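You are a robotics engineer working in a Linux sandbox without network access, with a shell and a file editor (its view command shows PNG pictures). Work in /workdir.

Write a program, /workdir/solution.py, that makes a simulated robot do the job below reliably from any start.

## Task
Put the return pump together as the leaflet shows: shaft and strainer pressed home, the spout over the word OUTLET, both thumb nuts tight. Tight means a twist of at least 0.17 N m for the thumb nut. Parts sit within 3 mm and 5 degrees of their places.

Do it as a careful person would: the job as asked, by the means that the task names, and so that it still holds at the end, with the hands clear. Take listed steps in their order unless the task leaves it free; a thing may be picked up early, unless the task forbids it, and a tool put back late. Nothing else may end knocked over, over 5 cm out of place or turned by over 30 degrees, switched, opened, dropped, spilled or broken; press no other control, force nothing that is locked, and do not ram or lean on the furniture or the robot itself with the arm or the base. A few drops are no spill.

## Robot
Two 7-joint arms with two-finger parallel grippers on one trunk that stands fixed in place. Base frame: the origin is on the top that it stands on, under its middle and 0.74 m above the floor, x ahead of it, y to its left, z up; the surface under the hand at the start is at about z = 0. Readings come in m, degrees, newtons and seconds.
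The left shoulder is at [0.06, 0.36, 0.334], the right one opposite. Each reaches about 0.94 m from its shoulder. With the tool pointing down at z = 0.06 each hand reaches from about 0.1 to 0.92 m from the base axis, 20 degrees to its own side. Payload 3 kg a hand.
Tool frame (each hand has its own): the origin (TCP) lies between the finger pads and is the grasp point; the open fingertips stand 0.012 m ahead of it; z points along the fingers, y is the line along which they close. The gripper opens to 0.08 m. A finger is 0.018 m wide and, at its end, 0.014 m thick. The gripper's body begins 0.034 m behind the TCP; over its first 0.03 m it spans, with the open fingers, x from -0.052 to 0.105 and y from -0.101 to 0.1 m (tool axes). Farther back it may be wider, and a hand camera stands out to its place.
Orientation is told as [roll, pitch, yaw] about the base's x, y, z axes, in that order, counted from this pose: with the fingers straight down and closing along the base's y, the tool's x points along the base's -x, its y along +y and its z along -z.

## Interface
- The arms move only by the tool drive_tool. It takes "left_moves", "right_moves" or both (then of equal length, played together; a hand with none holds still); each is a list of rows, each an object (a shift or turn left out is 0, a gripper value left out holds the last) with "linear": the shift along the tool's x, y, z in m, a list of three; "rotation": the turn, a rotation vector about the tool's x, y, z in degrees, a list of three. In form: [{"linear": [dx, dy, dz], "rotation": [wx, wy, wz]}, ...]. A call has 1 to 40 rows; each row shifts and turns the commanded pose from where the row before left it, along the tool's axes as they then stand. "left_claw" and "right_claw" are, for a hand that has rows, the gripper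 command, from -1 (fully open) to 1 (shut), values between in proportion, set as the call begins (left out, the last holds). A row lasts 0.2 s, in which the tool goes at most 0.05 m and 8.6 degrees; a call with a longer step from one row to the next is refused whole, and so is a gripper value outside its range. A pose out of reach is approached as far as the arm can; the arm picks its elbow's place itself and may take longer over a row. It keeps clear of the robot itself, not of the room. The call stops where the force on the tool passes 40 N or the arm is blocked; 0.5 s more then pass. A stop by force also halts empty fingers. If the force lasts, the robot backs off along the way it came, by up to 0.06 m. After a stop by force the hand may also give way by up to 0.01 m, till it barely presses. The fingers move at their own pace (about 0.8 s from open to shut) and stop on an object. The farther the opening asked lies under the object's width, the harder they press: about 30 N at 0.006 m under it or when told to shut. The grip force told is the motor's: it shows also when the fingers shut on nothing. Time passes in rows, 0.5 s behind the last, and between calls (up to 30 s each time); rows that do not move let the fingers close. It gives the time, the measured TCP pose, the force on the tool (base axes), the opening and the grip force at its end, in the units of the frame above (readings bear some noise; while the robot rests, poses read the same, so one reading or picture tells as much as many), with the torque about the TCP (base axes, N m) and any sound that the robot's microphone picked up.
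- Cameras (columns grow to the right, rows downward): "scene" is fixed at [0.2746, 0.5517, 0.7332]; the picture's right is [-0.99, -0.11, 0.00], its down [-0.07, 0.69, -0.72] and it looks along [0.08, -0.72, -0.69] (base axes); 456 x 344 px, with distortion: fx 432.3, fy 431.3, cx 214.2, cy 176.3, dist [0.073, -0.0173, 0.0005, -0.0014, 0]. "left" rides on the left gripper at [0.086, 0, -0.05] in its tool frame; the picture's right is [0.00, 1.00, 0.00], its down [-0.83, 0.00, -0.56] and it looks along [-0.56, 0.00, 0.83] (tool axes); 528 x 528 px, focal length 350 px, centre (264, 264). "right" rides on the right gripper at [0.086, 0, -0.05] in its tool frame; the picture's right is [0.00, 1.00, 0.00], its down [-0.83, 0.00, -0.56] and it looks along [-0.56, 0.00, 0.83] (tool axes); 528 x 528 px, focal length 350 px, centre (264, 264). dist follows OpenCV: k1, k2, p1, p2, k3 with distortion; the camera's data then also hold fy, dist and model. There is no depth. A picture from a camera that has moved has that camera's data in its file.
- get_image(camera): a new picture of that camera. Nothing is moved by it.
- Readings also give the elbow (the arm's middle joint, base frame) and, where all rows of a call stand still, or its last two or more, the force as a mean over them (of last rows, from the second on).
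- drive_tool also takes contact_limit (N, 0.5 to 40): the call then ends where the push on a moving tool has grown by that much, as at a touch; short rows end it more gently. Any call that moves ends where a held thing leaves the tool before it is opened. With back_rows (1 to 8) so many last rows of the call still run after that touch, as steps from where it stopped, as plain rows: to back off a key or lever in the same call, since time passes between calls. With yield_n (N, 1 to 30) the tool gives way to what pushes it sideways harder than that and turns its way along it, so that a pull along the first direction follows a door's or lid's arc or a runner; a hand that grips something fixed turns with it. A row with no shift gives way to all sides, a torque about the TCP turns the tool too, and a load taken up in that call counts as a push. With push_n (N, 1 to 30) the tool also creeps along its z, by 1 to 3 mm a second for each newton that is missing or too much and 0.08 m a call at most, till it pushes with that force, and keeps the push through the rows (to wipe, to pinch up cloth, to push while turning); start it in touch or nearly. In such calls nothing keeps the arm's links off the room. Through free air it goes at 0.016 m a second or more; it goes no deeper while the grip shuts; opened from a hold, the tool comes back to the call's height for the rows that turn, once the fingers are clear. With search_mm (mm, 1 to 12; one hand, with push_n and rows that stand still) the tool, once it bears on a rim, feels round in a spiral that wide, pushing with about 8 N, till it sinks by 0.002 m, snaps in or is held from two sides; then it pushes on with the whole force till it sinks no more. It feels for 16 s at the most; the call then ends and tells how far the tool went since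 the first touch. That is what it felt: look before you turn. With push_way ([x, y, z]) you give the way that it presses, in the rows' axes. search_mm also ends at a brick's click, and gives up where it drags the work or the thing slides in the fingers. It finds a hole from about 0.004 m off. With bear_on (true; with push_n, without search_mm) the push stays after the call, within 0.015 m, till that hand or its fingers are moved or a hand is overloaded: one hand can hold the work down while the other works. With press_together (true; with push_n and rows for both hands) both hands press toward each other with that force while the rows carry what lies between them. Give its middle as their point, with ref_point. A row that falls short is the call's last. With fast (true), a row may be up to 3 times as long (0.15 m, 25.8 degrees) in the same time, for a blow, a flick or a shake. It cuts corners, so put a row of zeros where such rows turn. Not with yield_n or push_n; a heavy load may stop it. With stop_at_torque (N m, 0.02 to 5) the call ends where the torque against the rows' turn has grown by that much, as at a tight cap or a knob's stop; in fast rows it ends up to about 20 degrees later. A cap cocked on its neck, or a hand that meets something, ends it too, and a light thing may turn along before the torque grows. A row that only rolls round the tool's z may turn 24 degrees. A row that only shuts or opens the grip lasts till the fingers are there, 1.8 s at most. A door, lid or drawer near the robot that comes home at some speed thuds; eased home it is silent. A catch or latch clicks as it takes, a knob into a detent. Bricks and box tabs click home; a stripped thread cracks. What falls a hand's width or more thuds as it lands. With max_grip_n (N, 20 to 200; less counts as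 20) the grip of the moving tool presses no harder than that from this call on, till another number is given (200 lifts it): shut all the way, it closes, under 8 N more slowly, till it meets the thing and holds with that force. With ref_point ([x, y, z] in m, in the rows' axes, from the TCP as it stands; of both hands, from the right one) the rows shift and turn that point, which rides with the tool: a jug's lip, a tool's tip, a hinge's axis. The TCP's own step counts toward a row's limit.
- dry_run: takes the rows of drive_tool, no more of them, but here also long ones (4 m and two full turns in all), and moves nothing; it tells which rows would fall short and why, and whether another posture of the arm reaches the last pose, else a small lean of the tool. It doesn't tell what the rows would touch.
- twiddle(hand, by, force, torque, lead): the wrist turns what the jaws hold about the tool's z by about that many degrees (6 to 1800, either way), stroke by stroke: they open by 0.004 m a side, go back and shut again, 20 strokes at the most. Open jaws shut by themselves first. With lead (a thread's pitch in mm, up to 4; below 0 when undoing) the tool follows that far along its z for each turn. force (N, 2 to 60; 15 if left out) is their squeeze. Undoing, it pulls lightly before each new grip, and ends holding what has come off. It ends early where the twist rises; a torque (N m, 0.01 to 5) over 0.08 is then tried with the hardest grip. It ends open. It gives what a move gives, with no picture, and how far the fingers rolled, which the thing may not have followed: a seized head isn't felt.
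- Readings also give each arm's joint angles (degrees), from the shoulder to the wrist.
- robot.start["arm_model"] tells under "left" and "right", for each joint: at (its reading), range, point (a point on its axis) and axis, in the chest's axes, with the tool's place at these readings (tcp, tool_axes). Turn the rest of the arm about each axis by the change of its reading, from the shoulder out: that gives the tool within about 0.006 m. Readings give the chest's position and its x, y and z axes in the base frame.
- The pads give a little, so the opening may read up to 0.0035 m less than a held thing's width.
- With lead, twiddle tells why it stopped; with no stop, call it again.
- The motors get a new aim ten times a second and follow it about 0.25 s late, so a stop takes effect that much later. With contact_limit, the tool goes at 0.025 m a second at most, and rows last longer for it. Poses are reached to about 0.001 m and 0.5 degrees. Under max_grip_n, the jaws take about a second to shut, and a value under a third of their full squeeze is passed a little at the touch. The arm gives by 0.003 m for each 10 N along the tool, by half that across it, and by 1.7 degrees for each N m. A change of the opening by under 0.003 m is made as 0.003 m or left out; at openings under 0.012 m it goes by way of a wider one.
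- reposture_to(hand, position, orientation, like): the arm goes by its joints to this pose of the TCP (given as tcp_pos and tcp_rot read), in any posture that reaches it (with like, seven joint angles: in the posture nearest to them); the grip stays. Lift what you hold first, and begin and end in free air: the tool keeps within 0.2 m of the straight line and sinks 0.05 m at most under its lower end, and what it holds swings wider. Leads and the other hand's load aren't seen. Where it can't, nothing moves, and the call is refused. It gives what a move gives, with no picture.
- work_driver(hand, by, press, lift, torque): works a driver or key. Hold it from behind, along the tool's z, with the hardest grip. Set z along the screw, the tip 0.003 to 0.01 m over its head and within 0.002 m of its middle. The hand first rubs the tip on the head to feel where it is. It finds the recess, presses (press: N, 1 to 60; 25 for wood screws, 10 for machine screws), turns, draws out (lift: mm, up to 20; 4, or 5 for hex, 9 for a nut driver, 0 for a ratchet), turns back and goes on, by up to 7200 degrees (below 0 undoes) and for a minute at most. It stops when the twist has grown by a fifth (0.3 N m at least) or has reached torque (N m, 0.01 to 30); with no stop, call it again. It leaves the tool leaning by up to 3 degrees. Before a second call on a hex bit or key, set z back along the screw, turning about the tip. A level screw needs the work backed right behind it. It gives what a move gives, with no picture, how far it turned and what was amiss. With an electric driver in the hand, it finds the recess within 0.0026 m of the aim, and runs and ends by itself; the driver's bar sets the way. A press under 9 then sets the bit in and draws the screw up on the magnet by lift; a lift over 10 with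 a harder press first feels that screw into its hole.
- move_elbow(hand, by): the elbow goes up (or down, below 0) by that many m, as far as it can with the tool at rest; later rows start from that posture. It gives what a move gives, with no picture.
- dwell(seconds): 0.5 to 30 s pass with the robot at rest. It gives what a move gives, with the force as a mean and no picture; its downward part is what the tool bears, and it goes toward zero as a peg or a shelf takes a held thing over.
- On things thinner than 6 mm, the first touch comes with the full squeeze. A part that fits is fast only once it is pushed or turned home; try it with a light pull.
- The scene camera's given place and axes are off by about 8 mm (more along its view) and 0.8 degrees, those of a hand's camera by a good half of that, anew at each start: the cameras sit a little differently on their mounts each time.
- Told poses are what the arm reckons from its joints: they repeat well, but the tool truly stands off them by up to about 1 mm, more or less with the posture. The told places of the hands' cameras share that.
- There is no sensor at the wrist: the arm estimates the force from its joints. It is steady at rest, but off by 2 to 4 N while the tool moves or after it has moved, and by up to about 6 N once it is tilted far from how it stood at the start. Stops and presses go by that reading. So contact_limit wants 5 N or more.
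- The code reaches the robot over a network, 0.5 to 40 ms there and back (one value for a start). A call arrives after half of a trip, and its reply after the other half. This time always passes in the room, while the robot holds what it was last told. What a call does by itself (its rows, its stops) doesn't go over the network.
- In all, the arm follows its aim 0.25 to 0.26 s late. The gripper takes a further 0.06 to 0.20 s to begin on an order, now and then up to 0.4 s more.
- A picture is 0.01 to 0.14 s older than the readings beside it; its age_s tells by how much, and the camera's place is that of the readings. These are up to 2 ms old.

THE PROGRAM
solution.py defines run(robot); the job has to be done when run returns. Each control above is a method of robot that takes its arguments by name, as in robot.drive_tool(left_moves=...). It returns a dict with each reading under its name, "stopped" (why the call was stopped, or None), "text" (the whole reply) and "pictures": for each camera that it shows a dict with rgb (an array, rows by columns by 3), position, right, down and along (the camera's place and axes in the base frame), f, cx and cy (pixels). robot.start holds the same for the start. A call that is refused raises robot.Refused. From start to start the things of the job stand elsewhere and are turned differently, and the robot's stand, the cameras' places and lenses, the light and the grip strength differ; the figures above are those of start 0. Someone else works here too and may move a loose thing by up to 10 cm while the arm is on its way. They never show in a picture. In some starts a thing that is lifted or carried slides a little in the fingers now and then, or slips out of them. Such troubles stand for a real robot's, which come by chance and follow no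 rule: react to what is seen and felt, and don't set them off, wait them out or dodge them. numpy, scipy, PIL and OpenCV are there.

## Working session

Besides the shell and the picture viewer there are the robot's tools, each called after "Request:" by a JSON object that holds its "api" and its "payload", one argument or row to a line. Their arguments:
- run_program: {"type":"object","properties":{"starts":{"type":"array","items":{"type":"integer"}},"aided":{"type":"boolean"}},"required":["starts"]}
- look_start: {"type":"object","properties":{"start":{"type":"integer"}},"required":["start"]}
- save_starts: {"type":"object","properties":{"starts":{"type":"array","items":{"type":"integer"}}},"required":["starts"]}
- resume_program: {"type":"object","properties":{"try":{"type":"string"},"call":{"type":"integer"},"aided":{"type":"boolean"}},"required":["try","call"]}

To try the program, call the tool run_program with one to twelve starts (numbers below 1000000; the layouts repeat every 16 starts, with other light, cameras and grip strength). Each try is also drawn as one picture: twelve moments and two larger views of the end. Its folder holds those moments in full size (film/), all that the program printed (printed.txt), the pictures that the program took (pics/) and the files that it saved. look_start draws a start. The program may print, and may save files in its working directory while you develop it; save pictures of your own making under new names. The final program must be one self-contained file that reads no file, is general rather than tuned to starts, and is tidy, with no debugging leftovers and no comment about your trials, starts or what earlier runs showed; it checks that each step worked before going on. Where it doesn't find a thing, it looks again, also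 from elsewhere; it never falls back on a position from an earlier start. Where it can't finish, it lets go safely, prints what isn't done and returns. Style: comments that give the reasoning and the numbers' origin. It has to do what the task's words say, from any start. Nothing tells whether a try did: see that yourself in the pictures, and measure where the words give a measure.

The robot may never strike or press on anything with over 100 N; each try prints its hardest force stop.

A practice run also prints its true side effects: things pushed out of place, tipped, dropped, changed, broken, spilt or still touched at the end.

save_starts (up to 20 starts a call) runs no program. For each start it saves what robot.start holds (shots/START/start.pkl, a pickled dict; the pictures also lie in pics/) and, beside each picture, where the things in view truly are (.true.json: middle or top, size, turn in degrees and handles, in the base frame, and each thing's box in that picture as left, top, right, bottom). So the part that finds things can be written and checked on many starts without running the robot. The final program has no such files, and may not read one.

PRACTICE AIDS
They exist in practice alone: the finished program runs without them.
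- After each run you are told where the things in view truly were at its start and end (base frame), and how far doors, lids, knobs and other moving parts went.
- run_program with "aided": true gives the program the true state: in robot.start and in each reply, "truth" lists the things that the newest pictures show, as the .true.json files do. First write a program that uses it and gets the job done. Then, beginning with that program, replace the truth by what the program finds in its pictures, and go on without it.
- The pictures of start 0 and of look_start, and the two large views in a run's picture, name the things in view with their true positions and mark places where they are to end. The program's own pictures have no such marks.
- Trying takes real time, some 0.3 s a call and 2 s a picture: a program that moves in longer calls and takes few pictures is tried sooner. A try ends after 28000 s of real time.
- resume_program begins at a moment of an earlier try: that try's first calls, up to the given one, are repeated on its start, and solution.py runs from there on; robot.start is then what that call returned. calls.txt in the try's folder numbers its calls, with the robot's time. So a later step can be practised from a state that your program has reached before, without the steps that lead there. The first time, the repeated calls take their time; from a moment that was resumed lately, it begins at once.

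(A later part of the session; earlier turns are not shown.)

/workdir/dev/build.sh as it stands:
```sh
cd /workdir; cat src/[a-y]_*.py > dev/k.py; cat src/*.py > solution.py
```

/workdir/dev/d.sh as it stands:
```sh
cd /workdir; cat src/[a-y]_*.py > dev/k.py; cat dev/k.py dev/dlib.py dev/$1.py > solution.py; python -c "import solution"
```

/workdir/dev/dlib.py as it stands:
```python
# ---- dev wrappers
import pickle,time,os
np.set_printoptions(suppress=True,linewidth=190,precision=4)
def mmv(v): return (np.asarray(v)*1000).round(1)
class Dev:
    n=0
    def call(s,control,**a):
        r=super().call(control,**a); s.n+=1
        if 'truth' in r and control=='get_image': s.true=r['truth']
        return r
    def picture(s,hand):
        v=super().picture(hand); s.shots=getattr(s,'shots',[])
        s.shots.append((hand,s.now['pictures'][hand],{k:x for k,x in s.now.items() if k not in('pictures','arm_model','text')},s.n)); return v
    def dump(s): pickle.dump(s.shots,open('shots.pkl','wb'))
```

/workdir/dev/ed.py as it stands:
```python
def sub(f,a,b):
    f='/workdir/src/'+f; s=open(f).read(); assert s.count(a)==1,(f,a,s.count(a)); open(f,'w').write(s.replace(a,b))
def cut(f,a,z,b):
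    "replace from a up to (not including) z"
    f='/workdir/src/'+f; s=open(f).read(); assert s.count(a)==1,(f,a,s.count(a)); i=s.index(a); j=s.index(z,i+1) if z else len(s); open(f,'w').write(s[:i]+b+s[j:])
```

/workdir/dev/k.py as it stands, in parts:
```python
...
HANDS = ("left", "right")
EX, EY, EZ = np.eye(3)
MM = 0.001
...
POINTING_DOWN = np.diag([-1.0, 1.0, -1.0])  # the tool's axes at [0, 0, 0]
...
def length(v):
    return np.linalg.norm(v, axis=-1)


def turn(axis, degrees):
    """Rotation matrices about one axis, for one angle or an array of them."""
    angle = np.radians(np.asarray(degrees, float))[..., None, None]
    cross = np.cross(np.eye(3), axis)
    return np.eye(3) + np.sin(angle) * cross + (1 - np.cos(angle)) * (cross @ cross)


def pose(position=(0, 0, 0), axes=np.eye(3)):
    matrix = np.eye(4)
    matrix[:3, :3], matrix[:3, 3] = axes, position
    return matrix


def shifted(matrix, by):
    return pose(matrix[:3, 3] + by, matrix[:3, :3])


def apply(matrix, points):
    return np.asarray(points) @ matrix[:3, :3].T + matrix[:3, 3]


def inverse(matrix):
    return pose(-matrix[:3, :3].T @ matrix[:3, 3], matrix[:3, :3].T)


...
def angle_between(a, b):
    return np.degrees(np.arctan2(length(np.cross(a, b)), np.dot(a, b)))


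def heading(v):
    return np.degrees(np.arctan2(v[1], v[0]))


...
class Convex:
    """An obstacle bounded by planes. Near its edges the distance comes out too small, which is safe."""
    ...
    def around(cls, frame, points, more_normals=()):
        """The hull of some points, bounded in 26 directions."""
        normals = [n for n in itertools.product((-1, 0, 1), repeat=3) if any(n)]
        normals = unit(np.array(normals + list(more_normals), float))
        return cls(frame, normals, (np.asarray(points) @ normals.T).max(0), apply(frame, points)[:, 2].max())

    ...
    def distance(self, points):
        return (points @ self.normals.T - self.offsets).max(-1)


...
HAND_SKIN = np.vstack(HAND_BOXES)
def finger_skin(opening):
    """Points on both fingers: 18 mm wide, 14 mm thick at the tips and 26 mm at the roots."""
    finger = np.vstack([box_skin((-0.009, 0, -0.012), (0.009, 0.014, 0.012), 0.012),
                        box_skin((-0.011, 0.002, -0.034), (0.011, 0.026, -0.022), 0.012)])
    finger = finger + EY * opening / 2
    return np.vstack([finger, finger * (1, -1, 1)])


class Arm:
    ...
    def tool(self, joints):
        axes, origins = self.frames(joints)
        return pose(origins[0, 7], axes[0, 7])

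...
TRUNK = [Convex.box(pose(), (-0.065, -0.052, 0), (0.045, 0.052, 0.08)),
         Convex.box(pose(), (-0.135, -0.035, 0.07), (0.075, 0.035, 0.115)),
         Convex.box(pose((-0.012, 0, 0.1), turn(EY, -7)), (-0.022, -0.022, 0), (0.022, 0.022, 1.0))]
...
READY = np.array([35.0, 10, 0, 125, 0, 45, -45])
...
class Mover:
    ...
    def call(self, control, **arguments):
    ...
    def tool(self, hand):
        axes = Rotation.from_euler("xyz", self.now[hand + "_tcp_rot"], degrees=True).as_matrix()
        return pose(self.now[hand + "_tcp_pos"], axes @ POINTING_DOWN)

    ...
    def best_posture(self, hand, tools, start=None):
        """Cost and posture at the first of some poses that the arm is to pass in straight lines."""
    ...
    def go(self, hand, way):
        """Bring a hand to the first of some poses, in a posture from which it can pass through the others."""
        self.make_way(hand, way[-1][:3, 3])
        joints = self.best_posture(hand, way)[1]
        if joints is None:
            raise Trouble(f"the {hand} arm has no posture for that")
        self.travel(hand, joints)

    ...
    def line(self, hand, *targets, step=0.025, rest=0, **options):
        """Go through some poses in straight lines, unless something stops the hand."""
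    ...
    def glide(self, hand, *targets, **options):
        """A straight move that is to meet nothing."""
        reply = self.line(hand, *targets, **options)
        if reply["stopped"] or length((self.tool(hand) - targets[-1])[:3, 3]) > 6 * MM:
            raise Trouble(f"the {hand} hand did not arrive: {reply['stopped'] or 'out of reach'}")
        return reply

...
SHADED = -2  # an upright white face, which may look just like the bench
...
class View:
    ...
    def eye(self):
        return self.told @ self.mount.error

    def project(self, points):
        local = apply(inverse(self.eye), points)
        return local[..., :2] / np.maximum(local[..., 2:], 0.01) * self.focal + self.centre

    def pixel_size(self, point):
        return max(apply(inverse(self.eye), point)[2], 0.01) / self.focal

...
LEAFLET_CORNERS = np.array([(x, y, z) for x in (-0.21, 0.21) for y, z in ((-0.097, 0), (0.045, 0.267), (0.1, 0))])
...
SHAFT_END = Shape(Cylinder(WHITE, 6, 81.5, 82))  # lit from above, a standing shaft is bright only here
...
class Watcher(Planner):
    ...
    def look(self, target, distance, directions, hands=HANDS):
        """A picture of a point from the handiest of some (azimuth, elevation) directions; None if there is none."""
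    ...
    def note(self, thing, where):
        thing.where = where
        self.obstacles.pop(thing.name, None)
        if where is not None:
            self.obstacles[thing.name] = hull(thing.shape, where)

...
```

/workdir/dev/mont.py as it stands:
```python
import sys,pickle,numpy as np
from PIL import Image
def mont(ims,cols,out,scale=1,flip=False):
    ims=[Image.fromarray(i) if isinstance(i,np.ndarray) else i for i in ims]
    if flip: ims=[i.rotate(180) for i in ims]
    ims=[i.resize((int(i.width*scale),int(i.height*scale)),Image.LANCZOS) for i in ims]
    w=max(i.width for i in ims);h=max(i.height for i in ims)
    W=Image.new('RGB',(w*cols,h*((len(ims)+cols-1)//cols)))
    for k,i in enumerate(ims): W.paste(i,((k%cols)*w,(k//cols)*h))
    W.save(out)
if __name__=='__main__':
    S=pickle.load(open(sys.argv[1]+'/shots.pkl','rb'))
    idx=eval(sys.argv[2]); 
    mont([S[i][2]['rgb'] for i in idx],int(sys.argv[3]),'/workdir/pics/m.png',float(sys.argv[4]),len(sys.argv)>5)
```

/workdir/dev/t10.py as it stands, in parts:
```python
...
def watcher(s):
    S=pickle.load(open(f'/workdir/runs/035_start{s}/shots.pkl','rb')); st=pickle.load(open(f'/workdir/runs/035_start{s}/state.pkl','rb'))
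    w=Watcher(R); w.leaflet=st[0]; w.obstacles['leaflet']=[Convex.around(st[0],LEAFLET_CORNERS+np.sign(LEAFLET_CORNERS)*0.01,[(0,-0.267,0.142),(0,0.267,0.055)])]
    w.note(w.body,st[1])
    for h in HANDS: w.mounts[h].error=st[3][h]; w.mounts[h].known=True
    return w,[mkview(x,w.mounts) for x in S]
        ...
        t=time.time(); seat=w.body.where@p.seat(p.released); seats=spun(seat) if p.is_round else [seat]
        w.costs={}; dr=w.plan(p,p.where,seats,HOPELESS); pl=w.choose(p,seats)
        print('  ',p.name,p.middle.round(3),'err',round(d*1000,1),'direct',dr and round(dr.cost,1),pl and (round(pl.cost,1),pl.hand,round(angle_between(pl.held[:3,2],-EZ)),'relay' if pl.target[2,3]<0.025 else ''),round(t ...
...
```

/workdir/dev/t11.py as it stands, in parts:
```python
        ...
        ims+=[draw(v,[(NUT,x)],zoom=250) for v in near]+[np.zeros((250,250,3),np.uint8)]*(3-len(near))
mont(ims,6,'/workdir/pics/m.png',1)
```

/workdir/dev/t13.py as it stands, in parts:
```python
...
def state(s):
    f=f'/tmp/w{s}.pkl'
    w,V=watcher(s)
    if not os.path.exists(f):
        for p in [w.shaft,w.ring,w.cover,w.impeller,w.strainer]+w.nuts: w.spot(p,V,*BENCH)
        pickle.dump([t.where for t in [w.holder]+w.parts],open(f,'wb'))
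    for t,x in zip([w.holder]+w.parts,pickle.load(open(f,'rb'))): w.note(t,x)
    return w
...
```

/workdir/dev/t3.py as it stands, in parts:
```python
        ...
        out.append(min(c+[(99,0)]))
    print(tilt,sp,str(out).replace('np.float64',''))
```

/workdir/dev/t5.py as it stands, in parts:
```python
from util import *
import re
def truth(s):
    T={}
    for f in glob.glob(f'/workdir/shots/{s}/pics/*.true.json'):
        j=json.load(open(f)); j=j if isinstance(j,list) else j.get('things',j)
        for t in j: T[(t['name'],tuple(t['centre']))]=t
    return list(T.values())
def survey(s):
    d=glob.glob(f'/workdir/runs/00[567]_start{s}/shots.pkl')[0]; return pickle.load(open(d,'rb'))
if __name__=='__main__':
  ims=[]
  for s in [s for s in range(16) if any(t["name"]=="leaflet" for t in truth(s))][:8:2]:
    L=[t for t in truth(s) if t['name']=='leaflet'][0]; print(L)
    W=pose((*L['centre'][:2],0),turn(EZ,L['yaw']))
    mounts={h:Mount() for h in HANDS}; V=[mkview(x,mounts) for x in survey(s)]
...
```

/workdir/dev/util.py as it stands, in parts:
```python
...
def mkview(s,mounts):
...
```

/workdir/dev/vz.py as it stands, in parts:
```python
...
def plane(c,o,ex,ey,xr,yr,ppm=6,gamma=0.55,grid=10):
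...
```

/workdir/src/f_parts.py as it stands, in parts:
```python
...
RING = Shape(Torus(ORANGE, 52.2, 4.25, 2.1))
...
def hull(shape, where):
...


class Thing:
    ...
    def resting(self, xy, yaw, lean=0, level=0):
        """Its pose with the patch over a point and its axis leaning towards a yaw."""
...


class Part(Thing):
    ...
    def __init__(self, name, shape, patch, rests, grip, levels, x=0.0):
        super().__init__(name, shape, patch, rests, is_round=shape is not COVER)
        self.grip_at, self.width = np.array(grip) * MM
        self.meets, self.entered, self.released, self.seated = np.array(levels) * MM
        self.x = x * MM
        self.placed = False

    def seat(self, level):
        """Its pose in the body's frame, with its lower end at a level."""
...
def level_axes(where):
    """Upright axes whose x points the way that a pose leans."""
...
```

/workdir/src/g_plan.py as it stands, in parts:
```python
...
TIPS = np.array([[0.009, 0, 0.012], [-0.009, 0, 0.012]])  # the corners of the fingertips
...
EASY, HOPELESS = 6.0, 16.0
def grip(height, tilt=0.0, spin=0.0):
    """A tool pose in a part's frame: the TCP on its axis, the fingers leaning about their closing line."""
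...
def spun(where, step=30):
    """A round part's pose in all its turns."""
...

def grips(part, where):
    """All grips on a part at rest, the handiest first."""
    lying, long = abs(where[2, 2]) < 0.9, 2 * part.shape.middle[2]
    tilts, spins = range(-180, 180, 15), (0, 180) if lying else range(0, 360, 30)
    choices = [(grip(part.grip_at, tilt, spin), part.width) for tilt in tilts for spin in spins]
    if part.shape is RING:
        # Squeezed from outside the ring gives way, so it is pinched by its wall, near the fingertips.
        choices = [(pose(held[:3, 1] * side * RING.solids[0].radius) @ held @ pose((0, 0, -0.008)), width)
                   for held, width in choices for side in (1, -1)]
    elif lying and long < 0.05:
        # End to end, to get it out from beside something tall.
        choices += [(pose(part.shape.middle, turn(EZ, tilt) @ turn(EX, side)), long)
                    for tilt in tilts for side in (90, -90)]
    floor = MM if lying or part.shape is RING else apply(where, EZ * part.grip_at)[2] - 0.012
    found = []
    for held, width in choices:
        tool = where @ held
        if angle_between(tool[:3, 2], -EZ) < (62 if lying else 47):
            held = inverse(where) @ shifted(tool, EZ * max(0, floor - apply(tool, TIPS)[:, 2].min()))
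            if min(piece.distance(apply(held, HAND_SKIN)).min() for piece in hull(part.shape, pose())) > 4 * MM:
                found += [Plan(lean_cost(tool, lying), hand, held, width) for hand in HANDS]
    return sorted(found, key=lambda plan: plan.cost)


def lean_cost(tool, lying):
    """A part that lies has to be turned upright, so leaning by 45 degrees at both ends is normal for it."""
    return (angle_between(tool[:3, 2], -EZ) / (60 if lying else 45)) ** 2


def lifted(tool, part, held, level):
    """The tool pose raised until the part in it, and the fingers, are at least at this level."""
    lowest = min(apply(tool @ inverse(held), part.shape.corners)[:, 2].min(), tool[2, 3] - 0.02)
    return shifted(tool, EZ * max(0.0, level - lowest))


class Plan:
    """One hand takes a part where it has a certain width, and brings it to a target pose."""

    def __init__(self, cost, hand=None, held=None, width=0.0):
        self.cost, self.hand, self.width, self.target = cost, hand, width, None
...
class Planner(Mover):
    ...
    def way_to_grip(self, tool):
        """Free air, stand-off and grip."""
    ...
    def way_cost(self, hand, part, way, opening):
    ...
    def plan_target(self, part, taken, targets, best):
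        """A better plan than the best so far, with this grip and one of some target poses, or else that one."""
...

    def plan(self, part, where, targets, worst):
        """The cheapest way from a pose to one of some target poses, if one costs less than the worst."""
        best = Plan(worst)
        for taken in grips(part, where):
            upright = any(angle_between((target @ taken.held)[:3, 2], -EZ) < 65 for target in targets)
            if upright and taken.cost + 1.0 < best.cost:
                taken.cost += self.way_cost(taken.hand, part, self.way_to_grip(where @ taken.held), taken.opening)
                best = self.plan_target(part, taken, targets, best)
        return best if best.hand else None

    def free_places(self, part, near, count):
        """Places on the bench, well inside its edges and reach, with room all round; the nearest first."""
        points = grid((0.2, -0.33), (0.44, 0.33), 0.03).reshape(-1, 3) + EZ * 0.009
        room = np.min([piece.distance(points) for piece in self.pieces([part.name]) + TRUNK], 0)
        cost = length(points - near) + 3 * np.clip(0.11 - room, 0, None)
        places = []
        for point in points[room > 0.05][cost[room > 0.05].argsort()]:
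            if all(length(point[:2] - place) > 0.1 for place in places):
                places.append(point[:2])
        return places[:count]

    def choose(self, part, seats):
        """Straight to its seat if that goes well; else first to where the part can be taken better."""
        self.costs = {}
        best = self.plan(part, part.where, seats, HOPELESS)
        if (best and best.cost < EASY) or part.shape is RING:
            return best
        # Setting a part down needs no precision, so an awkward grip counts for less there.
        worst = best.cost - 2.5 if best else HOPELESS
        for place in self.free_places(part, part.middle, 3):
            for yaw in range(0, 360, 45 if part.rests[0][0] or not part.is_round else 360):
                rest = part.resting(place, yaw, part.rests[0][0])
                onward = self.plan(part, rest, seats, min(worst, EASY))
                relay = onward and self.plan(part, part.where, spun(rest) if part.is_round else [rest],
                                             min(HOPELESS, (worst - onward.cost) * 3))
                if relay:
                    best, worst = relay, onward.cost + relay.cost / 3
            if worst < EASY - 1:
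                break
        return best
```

```bash
cd /workdir/dev && python - <<'E'
from ed import *
cut('g_plan.py','def grips(part','def lean_cost','''def grips(part, where):
    """The grips that centre a part at rest between the pads."""
    lying = abs(where[2, 2]) < 0.9
    choices = [grip(part.grip_at, tilt, spin) for tilt in range(-180, 180, 15)
               for spin in range(0, 360, 180 if lying else 30)]
    floor = MM if lying else apply(where, EZ * part.grip_at)[2] - 0.012
    if part.shape is RING:
        # Squeezed from outside the ring gives way, so it is pinched by its wall, near the fingertips.
        choices = [pose(held[:3, 1] * side * RING.solids[0].radius) @ held @ pose((0, 0, -0.008))
                   for held in choices for side in (1, -1)]
        floor = max(floor + 0.007, MM)
    return [plan for held in choices if angle_between((where @ held)[:3, 2], -EZ) < (62 if lying else 47)
            for plan in with_either_hand(part, where, where @ held, floor, part.width)]


def rough_grips(part, where):
    """Grips from any side, which serve to get a small part out of a corner; it may twist as they close."""
    if abs(where[2, 2]) > 0.9 or part.shape.middle[2] > 0.025:
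        return []
    found = []
    for spin in range(0, 360, 15):
        axes = level_axes(where) @ turn(EZ, spin) @ POINTING_DOWN
        spans = apply(where, part.shape.corners) @ axes
        middle = axes @ (spans.min(0) + spans.max(0)) / 2
        for tilt, floor in itertools.product(range(-60, 61, 15), (MM, middle[2] - 5 * MM)):
            found += with_either_hand(part, where, pose(middle, axes @ turn(EY, tilt)), floor, np.ptp(spans[:, 1]),
                                      1 + 3 * abs(np.sin(np.radians(2 * spin))) + (floor > MM))
    return found


def with_either_hand(part, where, tool, floor, width, cost=0.0):
    """Plans that begin with this grip, raised until the fingertips clear a floor."""
    held = inverse(where) @ shifted(tool, EZ * max(0, floor - apply(tool, TIPS)[:, 2].min()))
    if part.hull.distance(apply(held, HAND_SKIN)).min() < 4 * MM:
        return []
    return [Plan(cost + lean_cost(tool, abs(where[2, 2]) < 0.9), hand, held, width) for hand in HANDS]


''')
sub('f_parts.py','''        self.x = x * MM
''','''        self.x, self.hull = x * MM, Convex.around(pose(), shape.corners)
''')
cut('g_plan.py','    def plan(self','    def free_places','''    def plan(self, part, where, options, targets, worst):
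        """The cheapest of some grips with one of some target poses, if one costs less than the worst."""
        best = Plan(worst)
        for taken in sorted(map(copy.copy, options), key=lambda plan: plan.cost):
            downward = any(angle_between((target @ taken.held)[:3, 2], -EZ) < 65 for target in targets)
            if downward and taken.cost + 1.0 < best.cost:
                taken.cost += self.way_cost(taken.hand, part, self.way_to_grip(where @ taken.held), taken.opening)
                best = self.plan_target(part, taken, targets, best)
        return best if best.hand else None

''')
cut('g_plan.py','    def choose(','\n\n\n','''    def choose(self, part, seats):
        """Straight to its seat if that goes well; else first to where the part can be taken better."""
        self.costs = {}
        options = grips(part, part.where)
        best = self.plan(part, part.where, options, seats, HOPELESS)
        if best and best.cost < EASY:
            return best
        # Setting a part down needs no precision, so an awkward grip counts for less there.
        worst = best.cost - 2.5 if best else HOPELESS
        options += rough_grips(part, part.where)
        for place in self.free_places(part, part.middle, 3):
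            for yaw in range(0, 360, 45):
                rest = part.resting(place, yaw, part.rests[0][0])
                onward = self.plan(part, rest, grips(part, rest), seats, min(worst, EASY))
                relay = onward and self.plan(part, part.where, options, [rest], min(HOPELESS, (worst - onward.cost) * 3))
                if relay:
                    best, worst = relay, onward.cost + relay.cost / 3
            if worst < EASY - 1:
                break
        return best''')
E
sed -i 's/dr=w.plan(p,p.where,seats,HOPELESS)/dr=w.plan(p,p.where,grips(p,p.where),seats,HOPELESS)/' t10.py
cat > t15.py <<'E'
from t13 import *
for s in eval(sys.argv[1]):
    w=state(s); print('START',s)
    for p in w.parts:
        t=time.time(); seat=w.body.where@p.seat(p.released); seats=spun(seat) if p.is_round else [seat]
        pl=w.choose(p,seats)
        print('  ',p.name,p.middle.round(3),pl and (round(pl.cost,1),pl.hand,round(angle_between(pl.held[:3,2],-EZ)),round(pl.width*1000),'relay' if pl.target[2,3]<0.025 else ''),round(time.time()-t,1))
        w.note(p,w.body.where@p.seat(p.seated)); p.placed=True
E
sh build.sh; cd /workdir/dev; (python t15.py "range(0,4)" > /tmp/a.txt 2>&1 & python t15.py "range(4,8)" > /tmp/b.txt 2>&1; wait); cat /tmp/a.txt /tmp/b.txt | sed 's/np.float64//g'
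```

```text
START 0
   shaft [0.119 0.166 0.05 ] ((2.0), 'right', 30, 6, '') 3.0
   impeller [0.295 0.044 0.033] ((1.4), 'left', 15, 38, '') 3.1
   seal ring [0.145 0.077 0.02 ] ((3.3), 'right', 15, 5, '') 5.0
   cover [ 0.141 -0.193  0.02 ] ((1.1), 'left', 15, 29, '') 0.6
   first thumb nut [ 0.284 -0.354  0.012] ((1.2), 'left', 90, 25, 'relay') 1.4
   second thumb nut [ 0.237 -0.427  0.012] ((4.7), 'right', 45, 25, '') 0.3
   strainer [ 0.447 -0.345  0.017] ((3.9), 'right', 89, 44, 'relay') 5.5
START 1
   shaft [0.146 0.253 0.05 ] ((2.3), 'right', 30, 6, '') 2.2
   impeller [0.459 0.158 0.033] ((1.2), 'left', 0, 38, '') 2.9
   seal ring [0.121 0.164 0.02 ] ((3.3), 'right', 30, 5, '') 4.1
   cover [ 0.392 -0.161  0.021] ((0.8), 'left', 0, 29, '') 0.1
   first thumb nut [ 0.399 -0.495  0.013] ((3.9), 'right', 60, 25, '') 0.2
   second thumb nut [ 0.249 -0.341  0.012] ((1.7), 'left', 105, 25, 'relay') 2.4
   strainer [ 0.225 -0.226  0.017] ((2.1), 'left', 105, 36, 'relay') 2.7
START 2
   shaft [0.383 0.456 0.051] ((2.4), 'left', 30, 6, '') 4.9
   impeller [0.206 0.318 0.033] ((2.6), 'right', 15, 38, '') 1.9
   seal ring [0.353 0.368 0.021] ((2.9), 'right', 0, 5, '') 5.0
   cover [ 0.215 -0.24   0.021] ((3.3), 'right', 45, 29, '') 2.3
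   first thumb nut [ 0.24  -0.003  0.012] ((3.5), 'left', 60, 25, '') 0.4
   second thumb nut [ 0.084 -0.038  0.012] None 7.7
   strainer [ 0.373 -0.022  0.018] ((2.5), 'right', 60, 36, '') 0.4
START 3
   shaft [0.194 0.555 0.051] ((2.7), 'left', 45, 6, '') 3.2
   impeller [0.294 0.348 0.033] ((1.6), 'right', 15, 38, '') 3.1
   seal ring [0.152 0.472 0.021] None 22.1
   cover [ 0.293 -0.035  0.021] ((0.8), 'right', 0, 29, '') 0.2
   first thumb nut [ 0.369 -0.192  0.011] ((3.8), 'left', 60, 25, '') 0.7
   second thumb nut [ 0.269 -0.143  0.013] ((2.7), 'left', 60, 25, '') 0.2
   strainer [ 0.19  -0.25   0.018] ((3.0), 'left', 45, 36, '') 0.5
START 4
   shaft [0.118 0.226 0.051] ((2.1), 'right', 30, 6, '') 2.3
   impeller [0.221 0.068 0.033] ((1.7), 'left', 15, 38, '') 5.0
   seal ring [0.128 0.134 0.021] ((3.1), 'right', 15, 5, '') 4.8
   cover [ 0.144 -0.093  0.021] ((0.8), 'left', 0, 29, '') 0.1
   first thumb nut [ 0.216 -0.28   0.012] ((2.7), 'left', 105, 25, 'relay') 8.8
   second thumb nut [ 0.203 -0.212  0.012] ((6.3), 'left', 88, 40, 'relay') 8.7
   strainer [ 0.35  -0.424  0.017] ((2.4), 'right', 60, 36, '') 0.3
START 5
   shaft [0.208 0.413 0.05 ] ((2.5), 'right', 30, 6, '') 2.1
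   impeller [0.354 0.256 0.034] ((1.3), 'right', 0, 38, '') 2.5
   seal ring [0.216 0.32  0.02 ] ((3.3), 'right', 15, 5, '') 3.4
   cover [ 0.438 -0.024  0.022] ((1.0), 'right', 0, 29, '') 0.2
   first thumb nut [0.169 0.039 0.012] ((9.4), 'right', 90, 28, 'relay') 7.5
   second thumb nut [ 0.361 -0.229  0.013] ((2.5), 'right', 60, 25, '') 0.3
   strainer [ 0.283 -0.266  0.018] ((2.8), 'left', 60, 36, '') 0.5
START 6
   shaft [0.084 0.599 0.05 ] ((3.0), 'left', 45, 6, '') 2.7
   impeller [0.341 0.344 0.033] ((1.5), 'right', 0, 38, '') 3.1
   seal ring [0.109 0.509 0.02 ] ((6.7), 'left', 45, 5, '') 10.9
   cover [ 0.216 -0.059  0.021] ((1.3), 'right', 15, 29, '') 2.1
   first thumb nut [0.369 0.276 0.012] ((3.0), 'right', 90, 36, 'relay') 4.8
   second thumb nut [0.34  0.104 0.013] ((1.1), 'right', 90, 25, 'relay') 1.8
   strainer [ 0.111 -0.053  0.017] ((7.6), 'left', 119, 46, 'relay') 6.0
START 7
   shaft [0.395 0.405 0.05 ] ((1.5), 'left', 15, 6, '') 3.3
   impeller [0.279 0.238 0.033] ((1.2), 'right', 0, 38, '') 2.1
   seal ring [0.373 0.315 0.02 ] ((2.9), 'right', 0, 5, '') 3.5
   cover [ 0.189 -0.034  0.022] ((1.0), 'left', 15, 29, '') 0.5
   first thumb nut [ 0.249 -0.135  0.013] ((0.9), 'left', 90, 25, 'relay') 1.6
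   second thumb nut [0.161 0.082 0.012] ((7.6), 'right', 80, 40, 'relay') 8.4
   strainer [ 0.279 -0.052  0.018] ((3.4), 'left', 90, 43, 'relay') 6.8
```

```bash
cd /workdir/dev && cat > t14.py <<'E'
from t13 import *
for s,k in ((2,5),(3,2),(6,2)):
    w=state(s)
    for p in w.parts[:k]: w.note(p,w.body.where@p.seat(p.seated)); p.placed=True
    p=w.parts[k]; print('==',s,p.name,p.middle.round(3),round(heading(level_axes(p.where)[:,0])))
    out=[]
    for g in (grips(p,p.where)+rough_grips(p,p.where))[::2]:
        T=p.where@g.held; way=w.way_to_grip(T); o=[]
        for t in way[-2:]+[shifted(T,EZ*0.04)]:
            P=apply(t,np.vstack([HAND_SKIN,finger_skin(g.opening)]))
            d={n:min(x.distance(P).min() for x in ps)-(0.01 if n in('foot','bracket','pole') else 0) for n,ps in list(w.obstacles.items())+[('foot',TRUNK[:1]),('bracket',TRUNK[1:2]),('pole',TRUNK[2:])] if n!=p.name}
            d['table']=apply(t,HAND_SKIN)[:,2].min(); n=min(d,key=d.get); o.append((n,round(d[n]*1000,1)))
        out.append((min(x[1] for x in o),round(g.width*1000),'z',T[:3,2].round(1),'x',T[:3,0].round(1),'y',T[:3,1].round(1),round(T[2,3]*1000),o,way))
    for o in sorted(out,key=lambda o:-o[0])[:(8 if s==2 else 22)]: print(*o[1:-1],[round(w.best_posture(h,o[-1],READY)[0],1) for h in HANDS])
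E
python t14.py | sed 's/np.float64//g'
```

```text
== 2 second thumb nut [ 0.084 -0.038  0.012] -116
39 z [-0.7  0.6 -0.5] x [-0.4  0.3  0.9] y [ 0.7  0.8 -0. ] 21 [('table', (24.1)), ('bracket', (-7.6)), ('foot', (-1.9))] [(2.9), (4.4)]
40 z [-0.5  0.7 -0.5] x [-0.3  0.4  0.9] y [ 0.8  0.6 -0. ] 21 [('table', (24.1)), ('foot', (-9.8)), ('foot', (-9.8))] [(2.9), (4.2)]
36 z [-0.8  0.4 -0.5] x [-0.5  0.2  0.9] y [ 0.4  0.9 -0. ] 21 [('table', (24.1)), ('bracket', (-10.8)), ('bracket', (0.2))] [(2.9), (2.9)]
39 z [-0.9  0.2 -0.5] x [-0.5  0.1  0.9] y [ 0.2  1.  -0. ] 21 [('table', (24.1)), ('bracket', (-11.2)), ('bracket', (-2.9))] [(2.9), (2.9)]
40 z [-0.5  0.7 -0.5] x [-0.3  0.4  0.9] y [ 0.8  0.6 -0. ] 15 [('table', (17.8)), ('table', (-12.2)), ('foot', (-9.8))] [(4.3), (5.6)]
39 z [-0.7  0.6 -0.5] x [-0.4  0.3  0.9] y [ 0.7  0.8 -0. ] 15 [('table', (17.8)), ('table', (-12.2)), ('foot', (-1.9))] [(4.3), (5.9)]
36 z [-0.8  0.4 -0.5] x [-0.5  0.2  0.9] y [ 0.4  0.9 -0. ] 15 [('table', (17.8)), ('table', (-12.2)), ('foot', (3.7))] [(4.3), (4.3)]
39 z [-0.9  0.2 -0.5] x [-0.5  0.1  0.9] y [ 0.2  1.  -0. ] 15 [('table', (17.8)), ('table', (-12.2)), ('bracket', (0.4))] [(4.3), (4.3)]
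== 3 seal ring [0.152 0.472 0.021] -116
5 z [ 0.4 -0.2 -0.9] x [-0.8  0.4 -0.5] y [ 0.4  0.9 -0. ] 31 [('holder', (49.0)), ('holder', (6.0)), ('holder', (37.0))] [inf, inf]
5 z [ 0.4 -0.2 -0.9] x [-0.8  0.4 -0.5] y [ 0.4  0.9 -0. ] 31 [('holder', (49.0)), ('holder', (6.0)), ('holder', (37.0))] [inf, inf]
5 z [-0.4  0.2 -0.9] x [ 0.8 -0.4 -0.5] y [-0.4 -0.9  0. ] 31 [('holder', (49.0)), ('holder', (6.0)), ('holder', (37.0))] [inf, inf]
5 z [-0.4  0.2 -0.9] x [ 0.8 -0.4 -0.5] y [-0.4 -0.9  0. ] 31 [('holder', (49.0)), ('holder', (6.0)), ('holder', (37.0))] [inf, inf]
5 z [-0.4  0.2 -0.9] x [-0.8  0.4  0.5] y [ 0.4  0.9 -0. ] 31 [('holder', (49.0)), ('holder', (6.0)), ('holder', (37.0))] [inf, inf]
5 z [-0.4  0.2 -0.9] x [-0.8  0.4  0.5] y [ 0.4  0.9 -0. ] 31 [('holder', (49.0)), ('holder', (6.0)), ('holder', (37.0))] [inf, inf]
5 z [ 0.4 -0.2 -0.9] x [ 0.8 -0.4  0.5] y [-0.4 -0.9  0. ] 31 [('holder', (49.0)), ('holder', (6.0)), ('holder', (37.0))] [inf, inf]
5 z [ 0.4 -0.2 -0.9] x [ 0.8 -0.4  0.5] y [-0.4 -0.9  0. ] 31 [('holder', (49.0)), ('holder', (6.0)), ('holder', (37.0))] [inf, inf]
5 z [-0.6  0.3 -0.7] x [-0.6  0.3  0.7] y [ 0.4  0.9 -0. ] 30 [('holder', (48.0)), ('holder', (5.5)), ('holder', (37.0))] [inf, inf]
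5 z [-0.6  0.3 -0.7] x [-0.6  0.3  0.7] y [ 0.4  0.9 -0. ] 30 [('holder', (48.0)), ('holder', (5.5)), ('holder', (37.0))] [inf, inf]
5 z [ 0.6 -0.3 -0.7] x [ 0.6 -0.3  0.7] y [-0.4 -0.9  0. ] 30 [('holder', (48.0)), ('holder', (5.5)), ('holder', (37.0))] [inf, inf]
5 z [ 0.6 -0.3 -0.7] x [ 0.6 -0.3  0.7] y [-0.4 -0.9  0. ] 30 [('holder', (48.0)), ('holder', (5.5)), ('holder', (37.0))] [inf, inf]
5 z [ 0. -0. -1.] x [-0.9  0.4 -0. ] y [ 0.4  0.9 -0. ] 29 [('holder', (58.0)), ('holder', (3.5)), ('holder', (38.0))] [inf, inf]
5 z [ 0. -0. -1.] x [-0.9  0.4 -0. ] y [ 0.4  0.9 -0. ] 29 [('holder', (58.0)), ('holder', (3.5)), ('holder', (38.0))] [inf, inf]
5 z [ 0. -0. -1.] x [ 0.9 -0.4  0. ] y [-0.4 -0.9  0. ] 29 [('holder', (58.0)), ('holder', (3.5)), ('holder', (38.0))] [inf, inf]
5 z [ 0. -0. -1.] x [ 0.9 -0.4  0. ] y [-0.4 -0.9  0. ] 29 [('holder', (58.0)), ('holder', (3.5)), ('holder', (38.0))] [inf, inf]
5 z [ 0.2 -0.1 -1. ] x [-0.9  0.4 -0.3] y [ 0.4  0.9 -0. ] 30 [('holder', (55.0)), ('holder', (3.2)), ('holder', (37.0))] [inf, inf]
5 z [ 0.2 -0.1 -1. ] x [-0.9  0.4 -0.3] y [ 0.4  0.9 -0. ] 30 [('holder', (55.0)), ('holder', (3.2)), ('holder', (37.0))] [inf, inf]
5 z [ 0.2 -0.1 -1. ] x [ 0.9 -0.4  0.3] y [-0.4 -0.9  0. ] 30 [('holder', (55.0)), ('holder', (3.2)), ('holder', (37.0))] [inf, inf]
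5 z [ 0.2 -0.1 -1. ] x [ 0.9 -0.4  0.3] y [-0.4 -0.9  0. ] 30 [('holder', (55.0)), ('holder', (3.2)), ('holder', (37.0))] [inf, inf]
5 z [-0.2  0.1 -1. ] x [ 0.9 -0.4 -0.3] y [-0.4 -0.9  0. ] 30 [('holder', (55.0)), ('holder', (3.1)), ('holder', (37.0))] [inf, inf]
5 z [-0.2  0.1 -1. ] x [ 0.9 -0.4 -0.3] y [-0.4 -0.9  0. ] 30 [('holder', (55.0)), ('holder', (3.1)), ('holder', (37.0))] [inf, inf]
== 6 seal ring [0.109 0.509 0.02 ] -74
5 z [ 0.5  0.1 -0.9] x [-0.8 -0.2 -0.5] y [-0.3  1.   0. ] 30 [('holder', (49.0)), ('holder', (6.0)), ('holder', (37.0))] [inf, inf]
5 z [ 0.5  0.1 -0.9] x [-0.8 -0.2 -0.5] y [-0.3  1.   0. ] 30 [('holder', (49.0)), ('holder', (6.0)), ('holder', (37.0))] [inf, inf]
5 z [-0.5 -0.1 -0.9] x [ 0.8  0.2 -0.5] y [ 0.3 -1.  -0. ] 30 [('holder', (49.0)), ('holder', (6.0)), ('holder', (37.0))] [inf, inf]
5 z [-0.5 -0.1 -0.9] x [ 0.8  0.2 -0.5] y [ 0.3 -1.  -0. ] 30 [('holder', (49.0)), ('holder', (6.0)), ('holder', (37.0))] [inf, inf]
5 z [-0.5 -0.1 -0.9] x [-0.8 -0.2  0.5] y [-0.3  1.   0. ] 30 [('holder', (49.0)), ('holder', (6.0)), ('holder', (37.0))] [inf, inf]
5 z [-0.5 -0.1 -0.9] x [-0.8 -0.2  0.5] y [-0.3  1.   0. ] 30 [('holder', (49.0)), ('holder', (6.0)), ('holder', (37.0))] [inf, inf]
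5 z [ 0.5  0.1 -0.9] x [0.8 0.2 0.5] y [ 0.3 -1.  -0. ] 30 [('holder', (49.0)), ('holder', (6.0)), ('holder', (37.0))] [inf, inf]
5 z [ 0.5  0.1 -0.9] x [0.8 0.2 0.5] y [ 0.3 -1.  -0. ] 30 [('holder', (49.0)), ('holder', (6.0)), ('holder', (37.0))] [inf, inf]
5 z [-0.7 -0.2 -0.7] x [-0.7 -0.2  0.7] y [-0.3  1.   0. ] 30 [('holder', (48.1)), ('holder', (5.5)), ('holder', (37.0))] [(2.0), inf]
5 z [-0.7 -0.2 -0.7] x [-0.7 -0.2  0.7] y [-0.3  1.   0. ] 30 [('holder', (48.1)), ('holder', (5.5)), ('holder', (37.0))] [inf, inf]
5 z [ 0.7  0.2 -0.7] x [0.7 0.2 0.7] y [ 0.3 -1.  -0. ] 30 [('holder', (48.0)), ('holder', (5.5)), ('holder', (37.0))] [inf, inf]
5 z [ 0.7  0.2 -0.7] x [0.7 0.2 0.7] y [ 0.3 -1.  -0. ] 30 [('holder', (48.0)), ('holder', (5.5)), ('holder', (37.0))] [inf, inf]
5 z [-0.  0. -1.] x [-1.  -0.3  0. ] y [-0.3  1.   0. ] 28 [('holder', (58.0)), ('holder', (3.5)), ('holder', (38.0))] [inf, inf]
5 z [-0.  0. -1.] x [-1.  -0.3  0. ] y [-0.3  1.   0. ] 28 [('holder', (58.0)), ('holder', (3.5)), ('holder', (38.0))] [inf, inf]
5 z [-0.  0. -1.] x [ 1.   0.3 -0. ] y [ 0.3 -1.  -0. ] 28 [('holder', (58.0)), ('holder', (3.5)), ('holder', (38.0))] [inf, inf]
5 z [-0.  0. -1.] x [ 1.   0.3 -0. ] y [ 0.3 -1.  -0. ] 28 [('holder', (58.0)), ('holder', (3.5)), ('holder', (38.0))] [inf, inf]
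5 z [-0.2 -0.1 -1. ] x [ 0.9  0.3 -0.3] y [ 0.3 -1.  -0. ] 29 [('holder', (55.0)), ('holder', (3.2)), ('holder', (37.0))] [inf, inf]
5 z [-0.2 -0.1 -1. ] x [ 0.9  0.3 -0.3] y [ 0.3 -1.  -0. ] 29 [('holder', (55.0)), ('holder', (3.2)), ('holder', (37.0))] [inf, inf]
5 z [-0.2 -0.1 -1. ] x [-0.9 -0.3  0.3] y [-0.3  1.   0. ] 29 [('holder', (55.0)), ('holder', (3.2)), ('holder', (37.0))] [inf, inf]
5 z [-0.2 -0.1 -1. ] x [-0.9 -0.3  0.3] y [-0.3  1.   0. ] 29 [('holder', (55.0)), ('holder', (3.2)), ('holder', (37.0))] [inf, inf]
5 z [ 0.2  0.1 -1. ] x [-0.9 -0.3 -0.3] y [-0.3  1.   0. ] 29 [('holder', (55.0)), ('holder', (3.1)), ('holder', (37.0))] [inf, inf]
5 z [ 0.2  0.1 -1. ] x [-0.9 -0.3 -0.3] y [-0.3  1.   0. ] 29 [('holder', (55.0)), ('holder', (3.1)), ('holder', (37.0))] [inf, inf]
```

```bash
cd /workdir/dev && cat > t16.py <<'E'
from t10 import *
ims=[]
for s in (2,6,4):
    w,V=watcher(s); c=np.array([0.05,0,0.08])
    V=[v for v in V if (abs(v.project(c)-264)<230).all() and apply(inverse(v.eye),c)[2]>0]
    V.sort(key=lambda v:length(v.eye[:3,3]-c))
    for v in V[:4]:
        p=v.project(c); z=390/(0.24/v.pixel_size(c)); M=np.array([[z,0,195-p[0]*z],[0,z,195-p[1]*z]])
        im=cv2.warpAffine((255*(v.raw/255.)**0.5).astype(np.uint8),M,(390,390),flags=cv2.INTER_CUBIC)
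        for lo,hi,col in (((-0.065,-0.052,0),(0.045,0.052,0.08),(0,255,0)),((-0.135,-0.035,0.07),(0.075,0.035,0.115),(255,0,0))):
            C=np.array(list(itertools.product(*zip(lo,hi))))
            for a,b in itertools.combinations(C,2):
                if (a!=b).sum()==1:
                    q=(v.project(np.array([a,b]))@M[:,:2].T+M[:,2]).astype(int); cv2.line(im,tuple(q[0].tolist()),tuple(q[1].tolist()),col,1)
        cv2.putText(im,str(v.eye[:3,3].round(2)),(5,15),0,0.5,(255,255,0),1); ims.append(im)
mont(ims,4,'/workdir/pics/m.png',1)
E
python t16.py
```

```text
(no output)
```

View /workdir/pics/m.png

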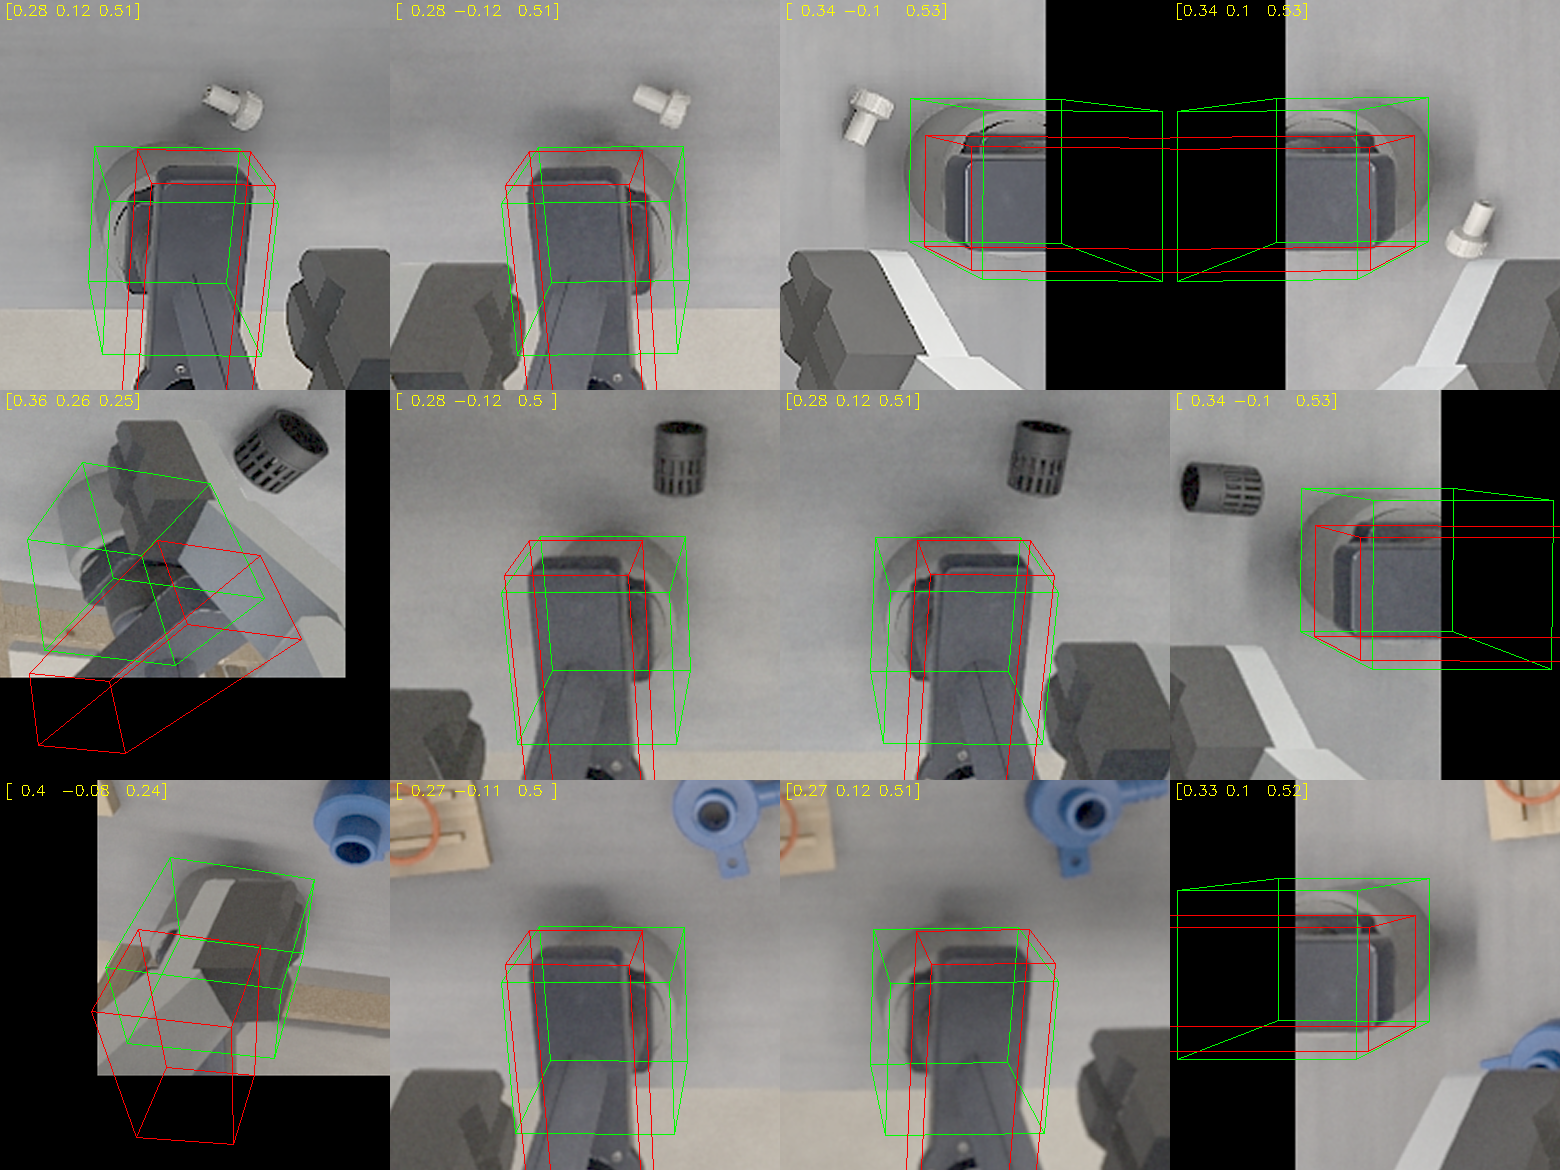

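```bash
cd /workdir
cat > dev/x5.py <<'E'
class D(Dev,Watcher): pass
def run(robot):
    m=D(robot); st=pickle.load(open('/workdir/runs/035_start2/state.pkl','rb'))
    m.obstacles['leaflet']=[Convex.around(st[0],LEAFLET_CORNERS+np.sign(LEAFLET_CORNERS)*0.01,[(0,-0.267,0.142),(0,0.267,0.055)])]
    m.note(m.body,st[1])
    try:
        for h in HANDS: m.glide(h,shifted(m.tool(h),EZ*max(0,0.42-m.tool(h)[2,3])))
        for az,el,d in ((90,35,0.22),(110,30,0.25),(180,25,0.25),(150,30,0.25),(250,30,0.25),(270,35,0.22),(180,80,0.22)):
            v=m.look(np.array([0.03,0,0.08]),d,[(az+a,el+e) for a in (0,10,-10) for e in (0,10)]); print(az,v and v.eye[:3,3])
        for h,yaw,tilt,y,z in (('right',0,0,0,0.02),('right',180,0,0,0.02),('right',180,0,0,0.1),('right',0,45,-0.04,0.02),('right',0,-45,-0.04,0.02),('right',90,0,0,0.02),('right',180,25,-0.04,0.02),('right',180,-25,-0.04,0.02),('left',180,0,-0.08,0.02)):
            T=pose((0.16,y,z),turn(EZ,yaw)@POINTING_DOWN@turn(EY,tilt))
            if T[0,2]>0.1: continue
            A=pose((0.24,-0.06,0.17),T[:3,:3]); B=pose((0.22,y,z),T[:3,:3])
            try: m.go(h,[A,T])
            except Trouble as e: print(e); continue
            rows=m.rows(h,[B],0.5)[:1]; m.aim[h]=None
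            A=m.tool(h); rows=[{'linear':(A[:3,:3].T@(B-A)[:3,3]).tolist()}]+[{'linear':(A[:3,:3].T@(-EX*0.005)).tolist()}]*39
            r=m.call('dry_run',**{h+'_moves':rows}); print(h,yaw,tilt,y,z,r['text'][:420].replace('\n',' | '))
    finally: m.dump()
E
sh dev/d.sh x5
```

```text
(no output)
```

Request:
{"api": "run_program", "payload": {
  "starts": [2],
  "aided": true
}}

```text
start 2: the program ran to its end; ended at 105 s after 71 calls; force stops 0; side effects: none; picture: runs/036_start2/film.png
truly, at the start (base frame, m): impeller middle [0.207, 0.318, 0.033], turned 159.0 degrees; orange seal ring middle [0.353, 0.368, 0.021], turned -109.0 degrees; ceramic shaft middle [0.384, 0.456, 0.051], turned -109.0 degrees; thumb nut middle [0.24, -0.003, 0.013], turned 83.0 degrees; thumb nut middle [0.084, -0.039, 0.013], turned 64.0 degrees; intake strainer middle [0.373, -0.022, 0.018], turned 35.0 degrees; leaflet middle [0.62, 0.069, 0.133], turned -95.0 degrees; pump parts holder middle [0.365, 0.401, 0.014], turned -109.0 degrees
truly, at the end (base frame, m): impeller middle [0.207, 0.318, 0.033], turned 159.0 degrees; blue pump cover middle [0.215, -0.24, 0.021], turned 131.0 degrees; thumb nut middle [0.24, -0.003, 0.013], turned 83.0 degrees; thumb nut middle [0.084, -0.039, 0.013], turned 64.0 degrees; leaflet middle [0.62, 0.069, 0.133], turned -95.0 degrees
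90 [ 0.0621 -0.1777  0.206 ]
110 [ 0.1386 -0.1876  0.2053]
180 [ 0.2319 -0.0358  0.2236]
150 [ 0.21   -0.0656  0.2405]
250 [0.1393 0.1886 0.2054]
270 [0.0613 0.1785 0.2065]
180 None
right 0 0 0 0.02 right hand would fall short: row 17, 18, 19, 20, 21, 22, 23, 24, 25, 26, 27, 28, 29, 30, 31, 32, 33, 34, 35, 36, 37, 38, 39, 40 (row 17: the arm would meet the robot's body; short by 0.003 m and 0.0 degrees; no clear posture reaches the last pose from here)
right 180 0 0 0.02 right hand would fall short: row 29, 30, 31, 32, 33, 34, 35, 36, 37, 38, 39, 40 (row 29: the arm would meet the robot's body; short by 0.005 m and 0.0 degrees; no clear posture reaches the last pose from here)
right 180 0 0 0.1 right hand would fall short: row 34, 35, 36, 37, 38, 39, 40 (row 34: the arm would meet the robot's body; short by 0.006 m and 0.0 degrees; no clear posture reaches the last pose from here)
right 0 45 -0.04 0.02 right hand would fall short: row 35, 36, 37, 38, 39, 40 (row 35: the arm would meet the robot's body; short by 0.006 m and 0.0 degrees; no clear posture reaches the last pose from here)
the right arm has no posture for that
right 180 -25 -0.04 0.02 right hand would fall short: row 35, 36, 37, 38, 39, 40 (row 35: the arm would meet the robot's body; short by 0.007 m and 0.0 degrees; no clear posture reaches the last pose from here)
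left 180 0 -0.08 0.02 left hand would fall short: row 33, 34, 35, 36, 37, 38, 39, 40 (row 33: the arm would meet the robot's body; short by 0.003 m and 0.0 degrees; no clear posture reaches the last pose from here)
```

```bash
cd /workdir/dev && cat > t16.py <<'E'
from t10 import *
w,_=watcher(2); S=pickle.load(open('/workdir/runs/036_start2/shots.pkl','rb')); V=[mkview(x,w.mounts) for x in S]
ims=[]
for i in (0,5):
    for y in (0.0,-0.025*(1 if i==0 else -1)):
        ims.append(plane(V[i],np.array([0,y,0.]),EX,EZ,(-90,110),(0,170),ppm=2.6,gamma=0.5))
for i in (2,3): ims.append(plane(V[i],np.array([0.03,0,0.]),EY,EZ,(-100,100),(0,170),ppm=2.6,gamma=0.5))
mont(ims,3,'/workdir/pics/m.png',1)
E
sed -n 1,40p vz.py | grep -A14 "def plane"; python t16.py
```

```text
def plane(c,o,ex,ey,xr,yr,ppm=6,gamma=0.55,grid=10):
    xs=np.arange(xr[0],xr[1],1/ppm);ys=np.arange(yr[1],yr[0],-1/ppm)
    X=np.array(o)+xs[None,:,None]*np.array(ex)/1000+ys[:,None,None]*np.array(ey)/1000
    uv=c.proj(X).astype(np.float32)
    im=cv2.remap(c.rgb,uv[...,0],uv[...,1],cv2.INTER_CUBIC)
    im=(255*(im/255.)**gamma).astype(np.uint8).copy()
    for x in range(int(np.ceil(xr[0]/grid))*grid,xr[1],grid):
        px=int(round((x-xr[0])*ppm)); cv2.putText(im,str(x),(px+2,12),0,0.4,(255,255,0))
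        for y in range(int(np.ceil(yr[0]/grid))*grid,yr[1],grid):
            py=int(round((yr[1]-y)*ppm)); cv2.drawMarker(im,(px,py),(0,255,0),cv2.MARKER_CROSS,7); cv2.putText(im,str(y),(2,py-2),0,0.4,(255,255,0))
    return im
```

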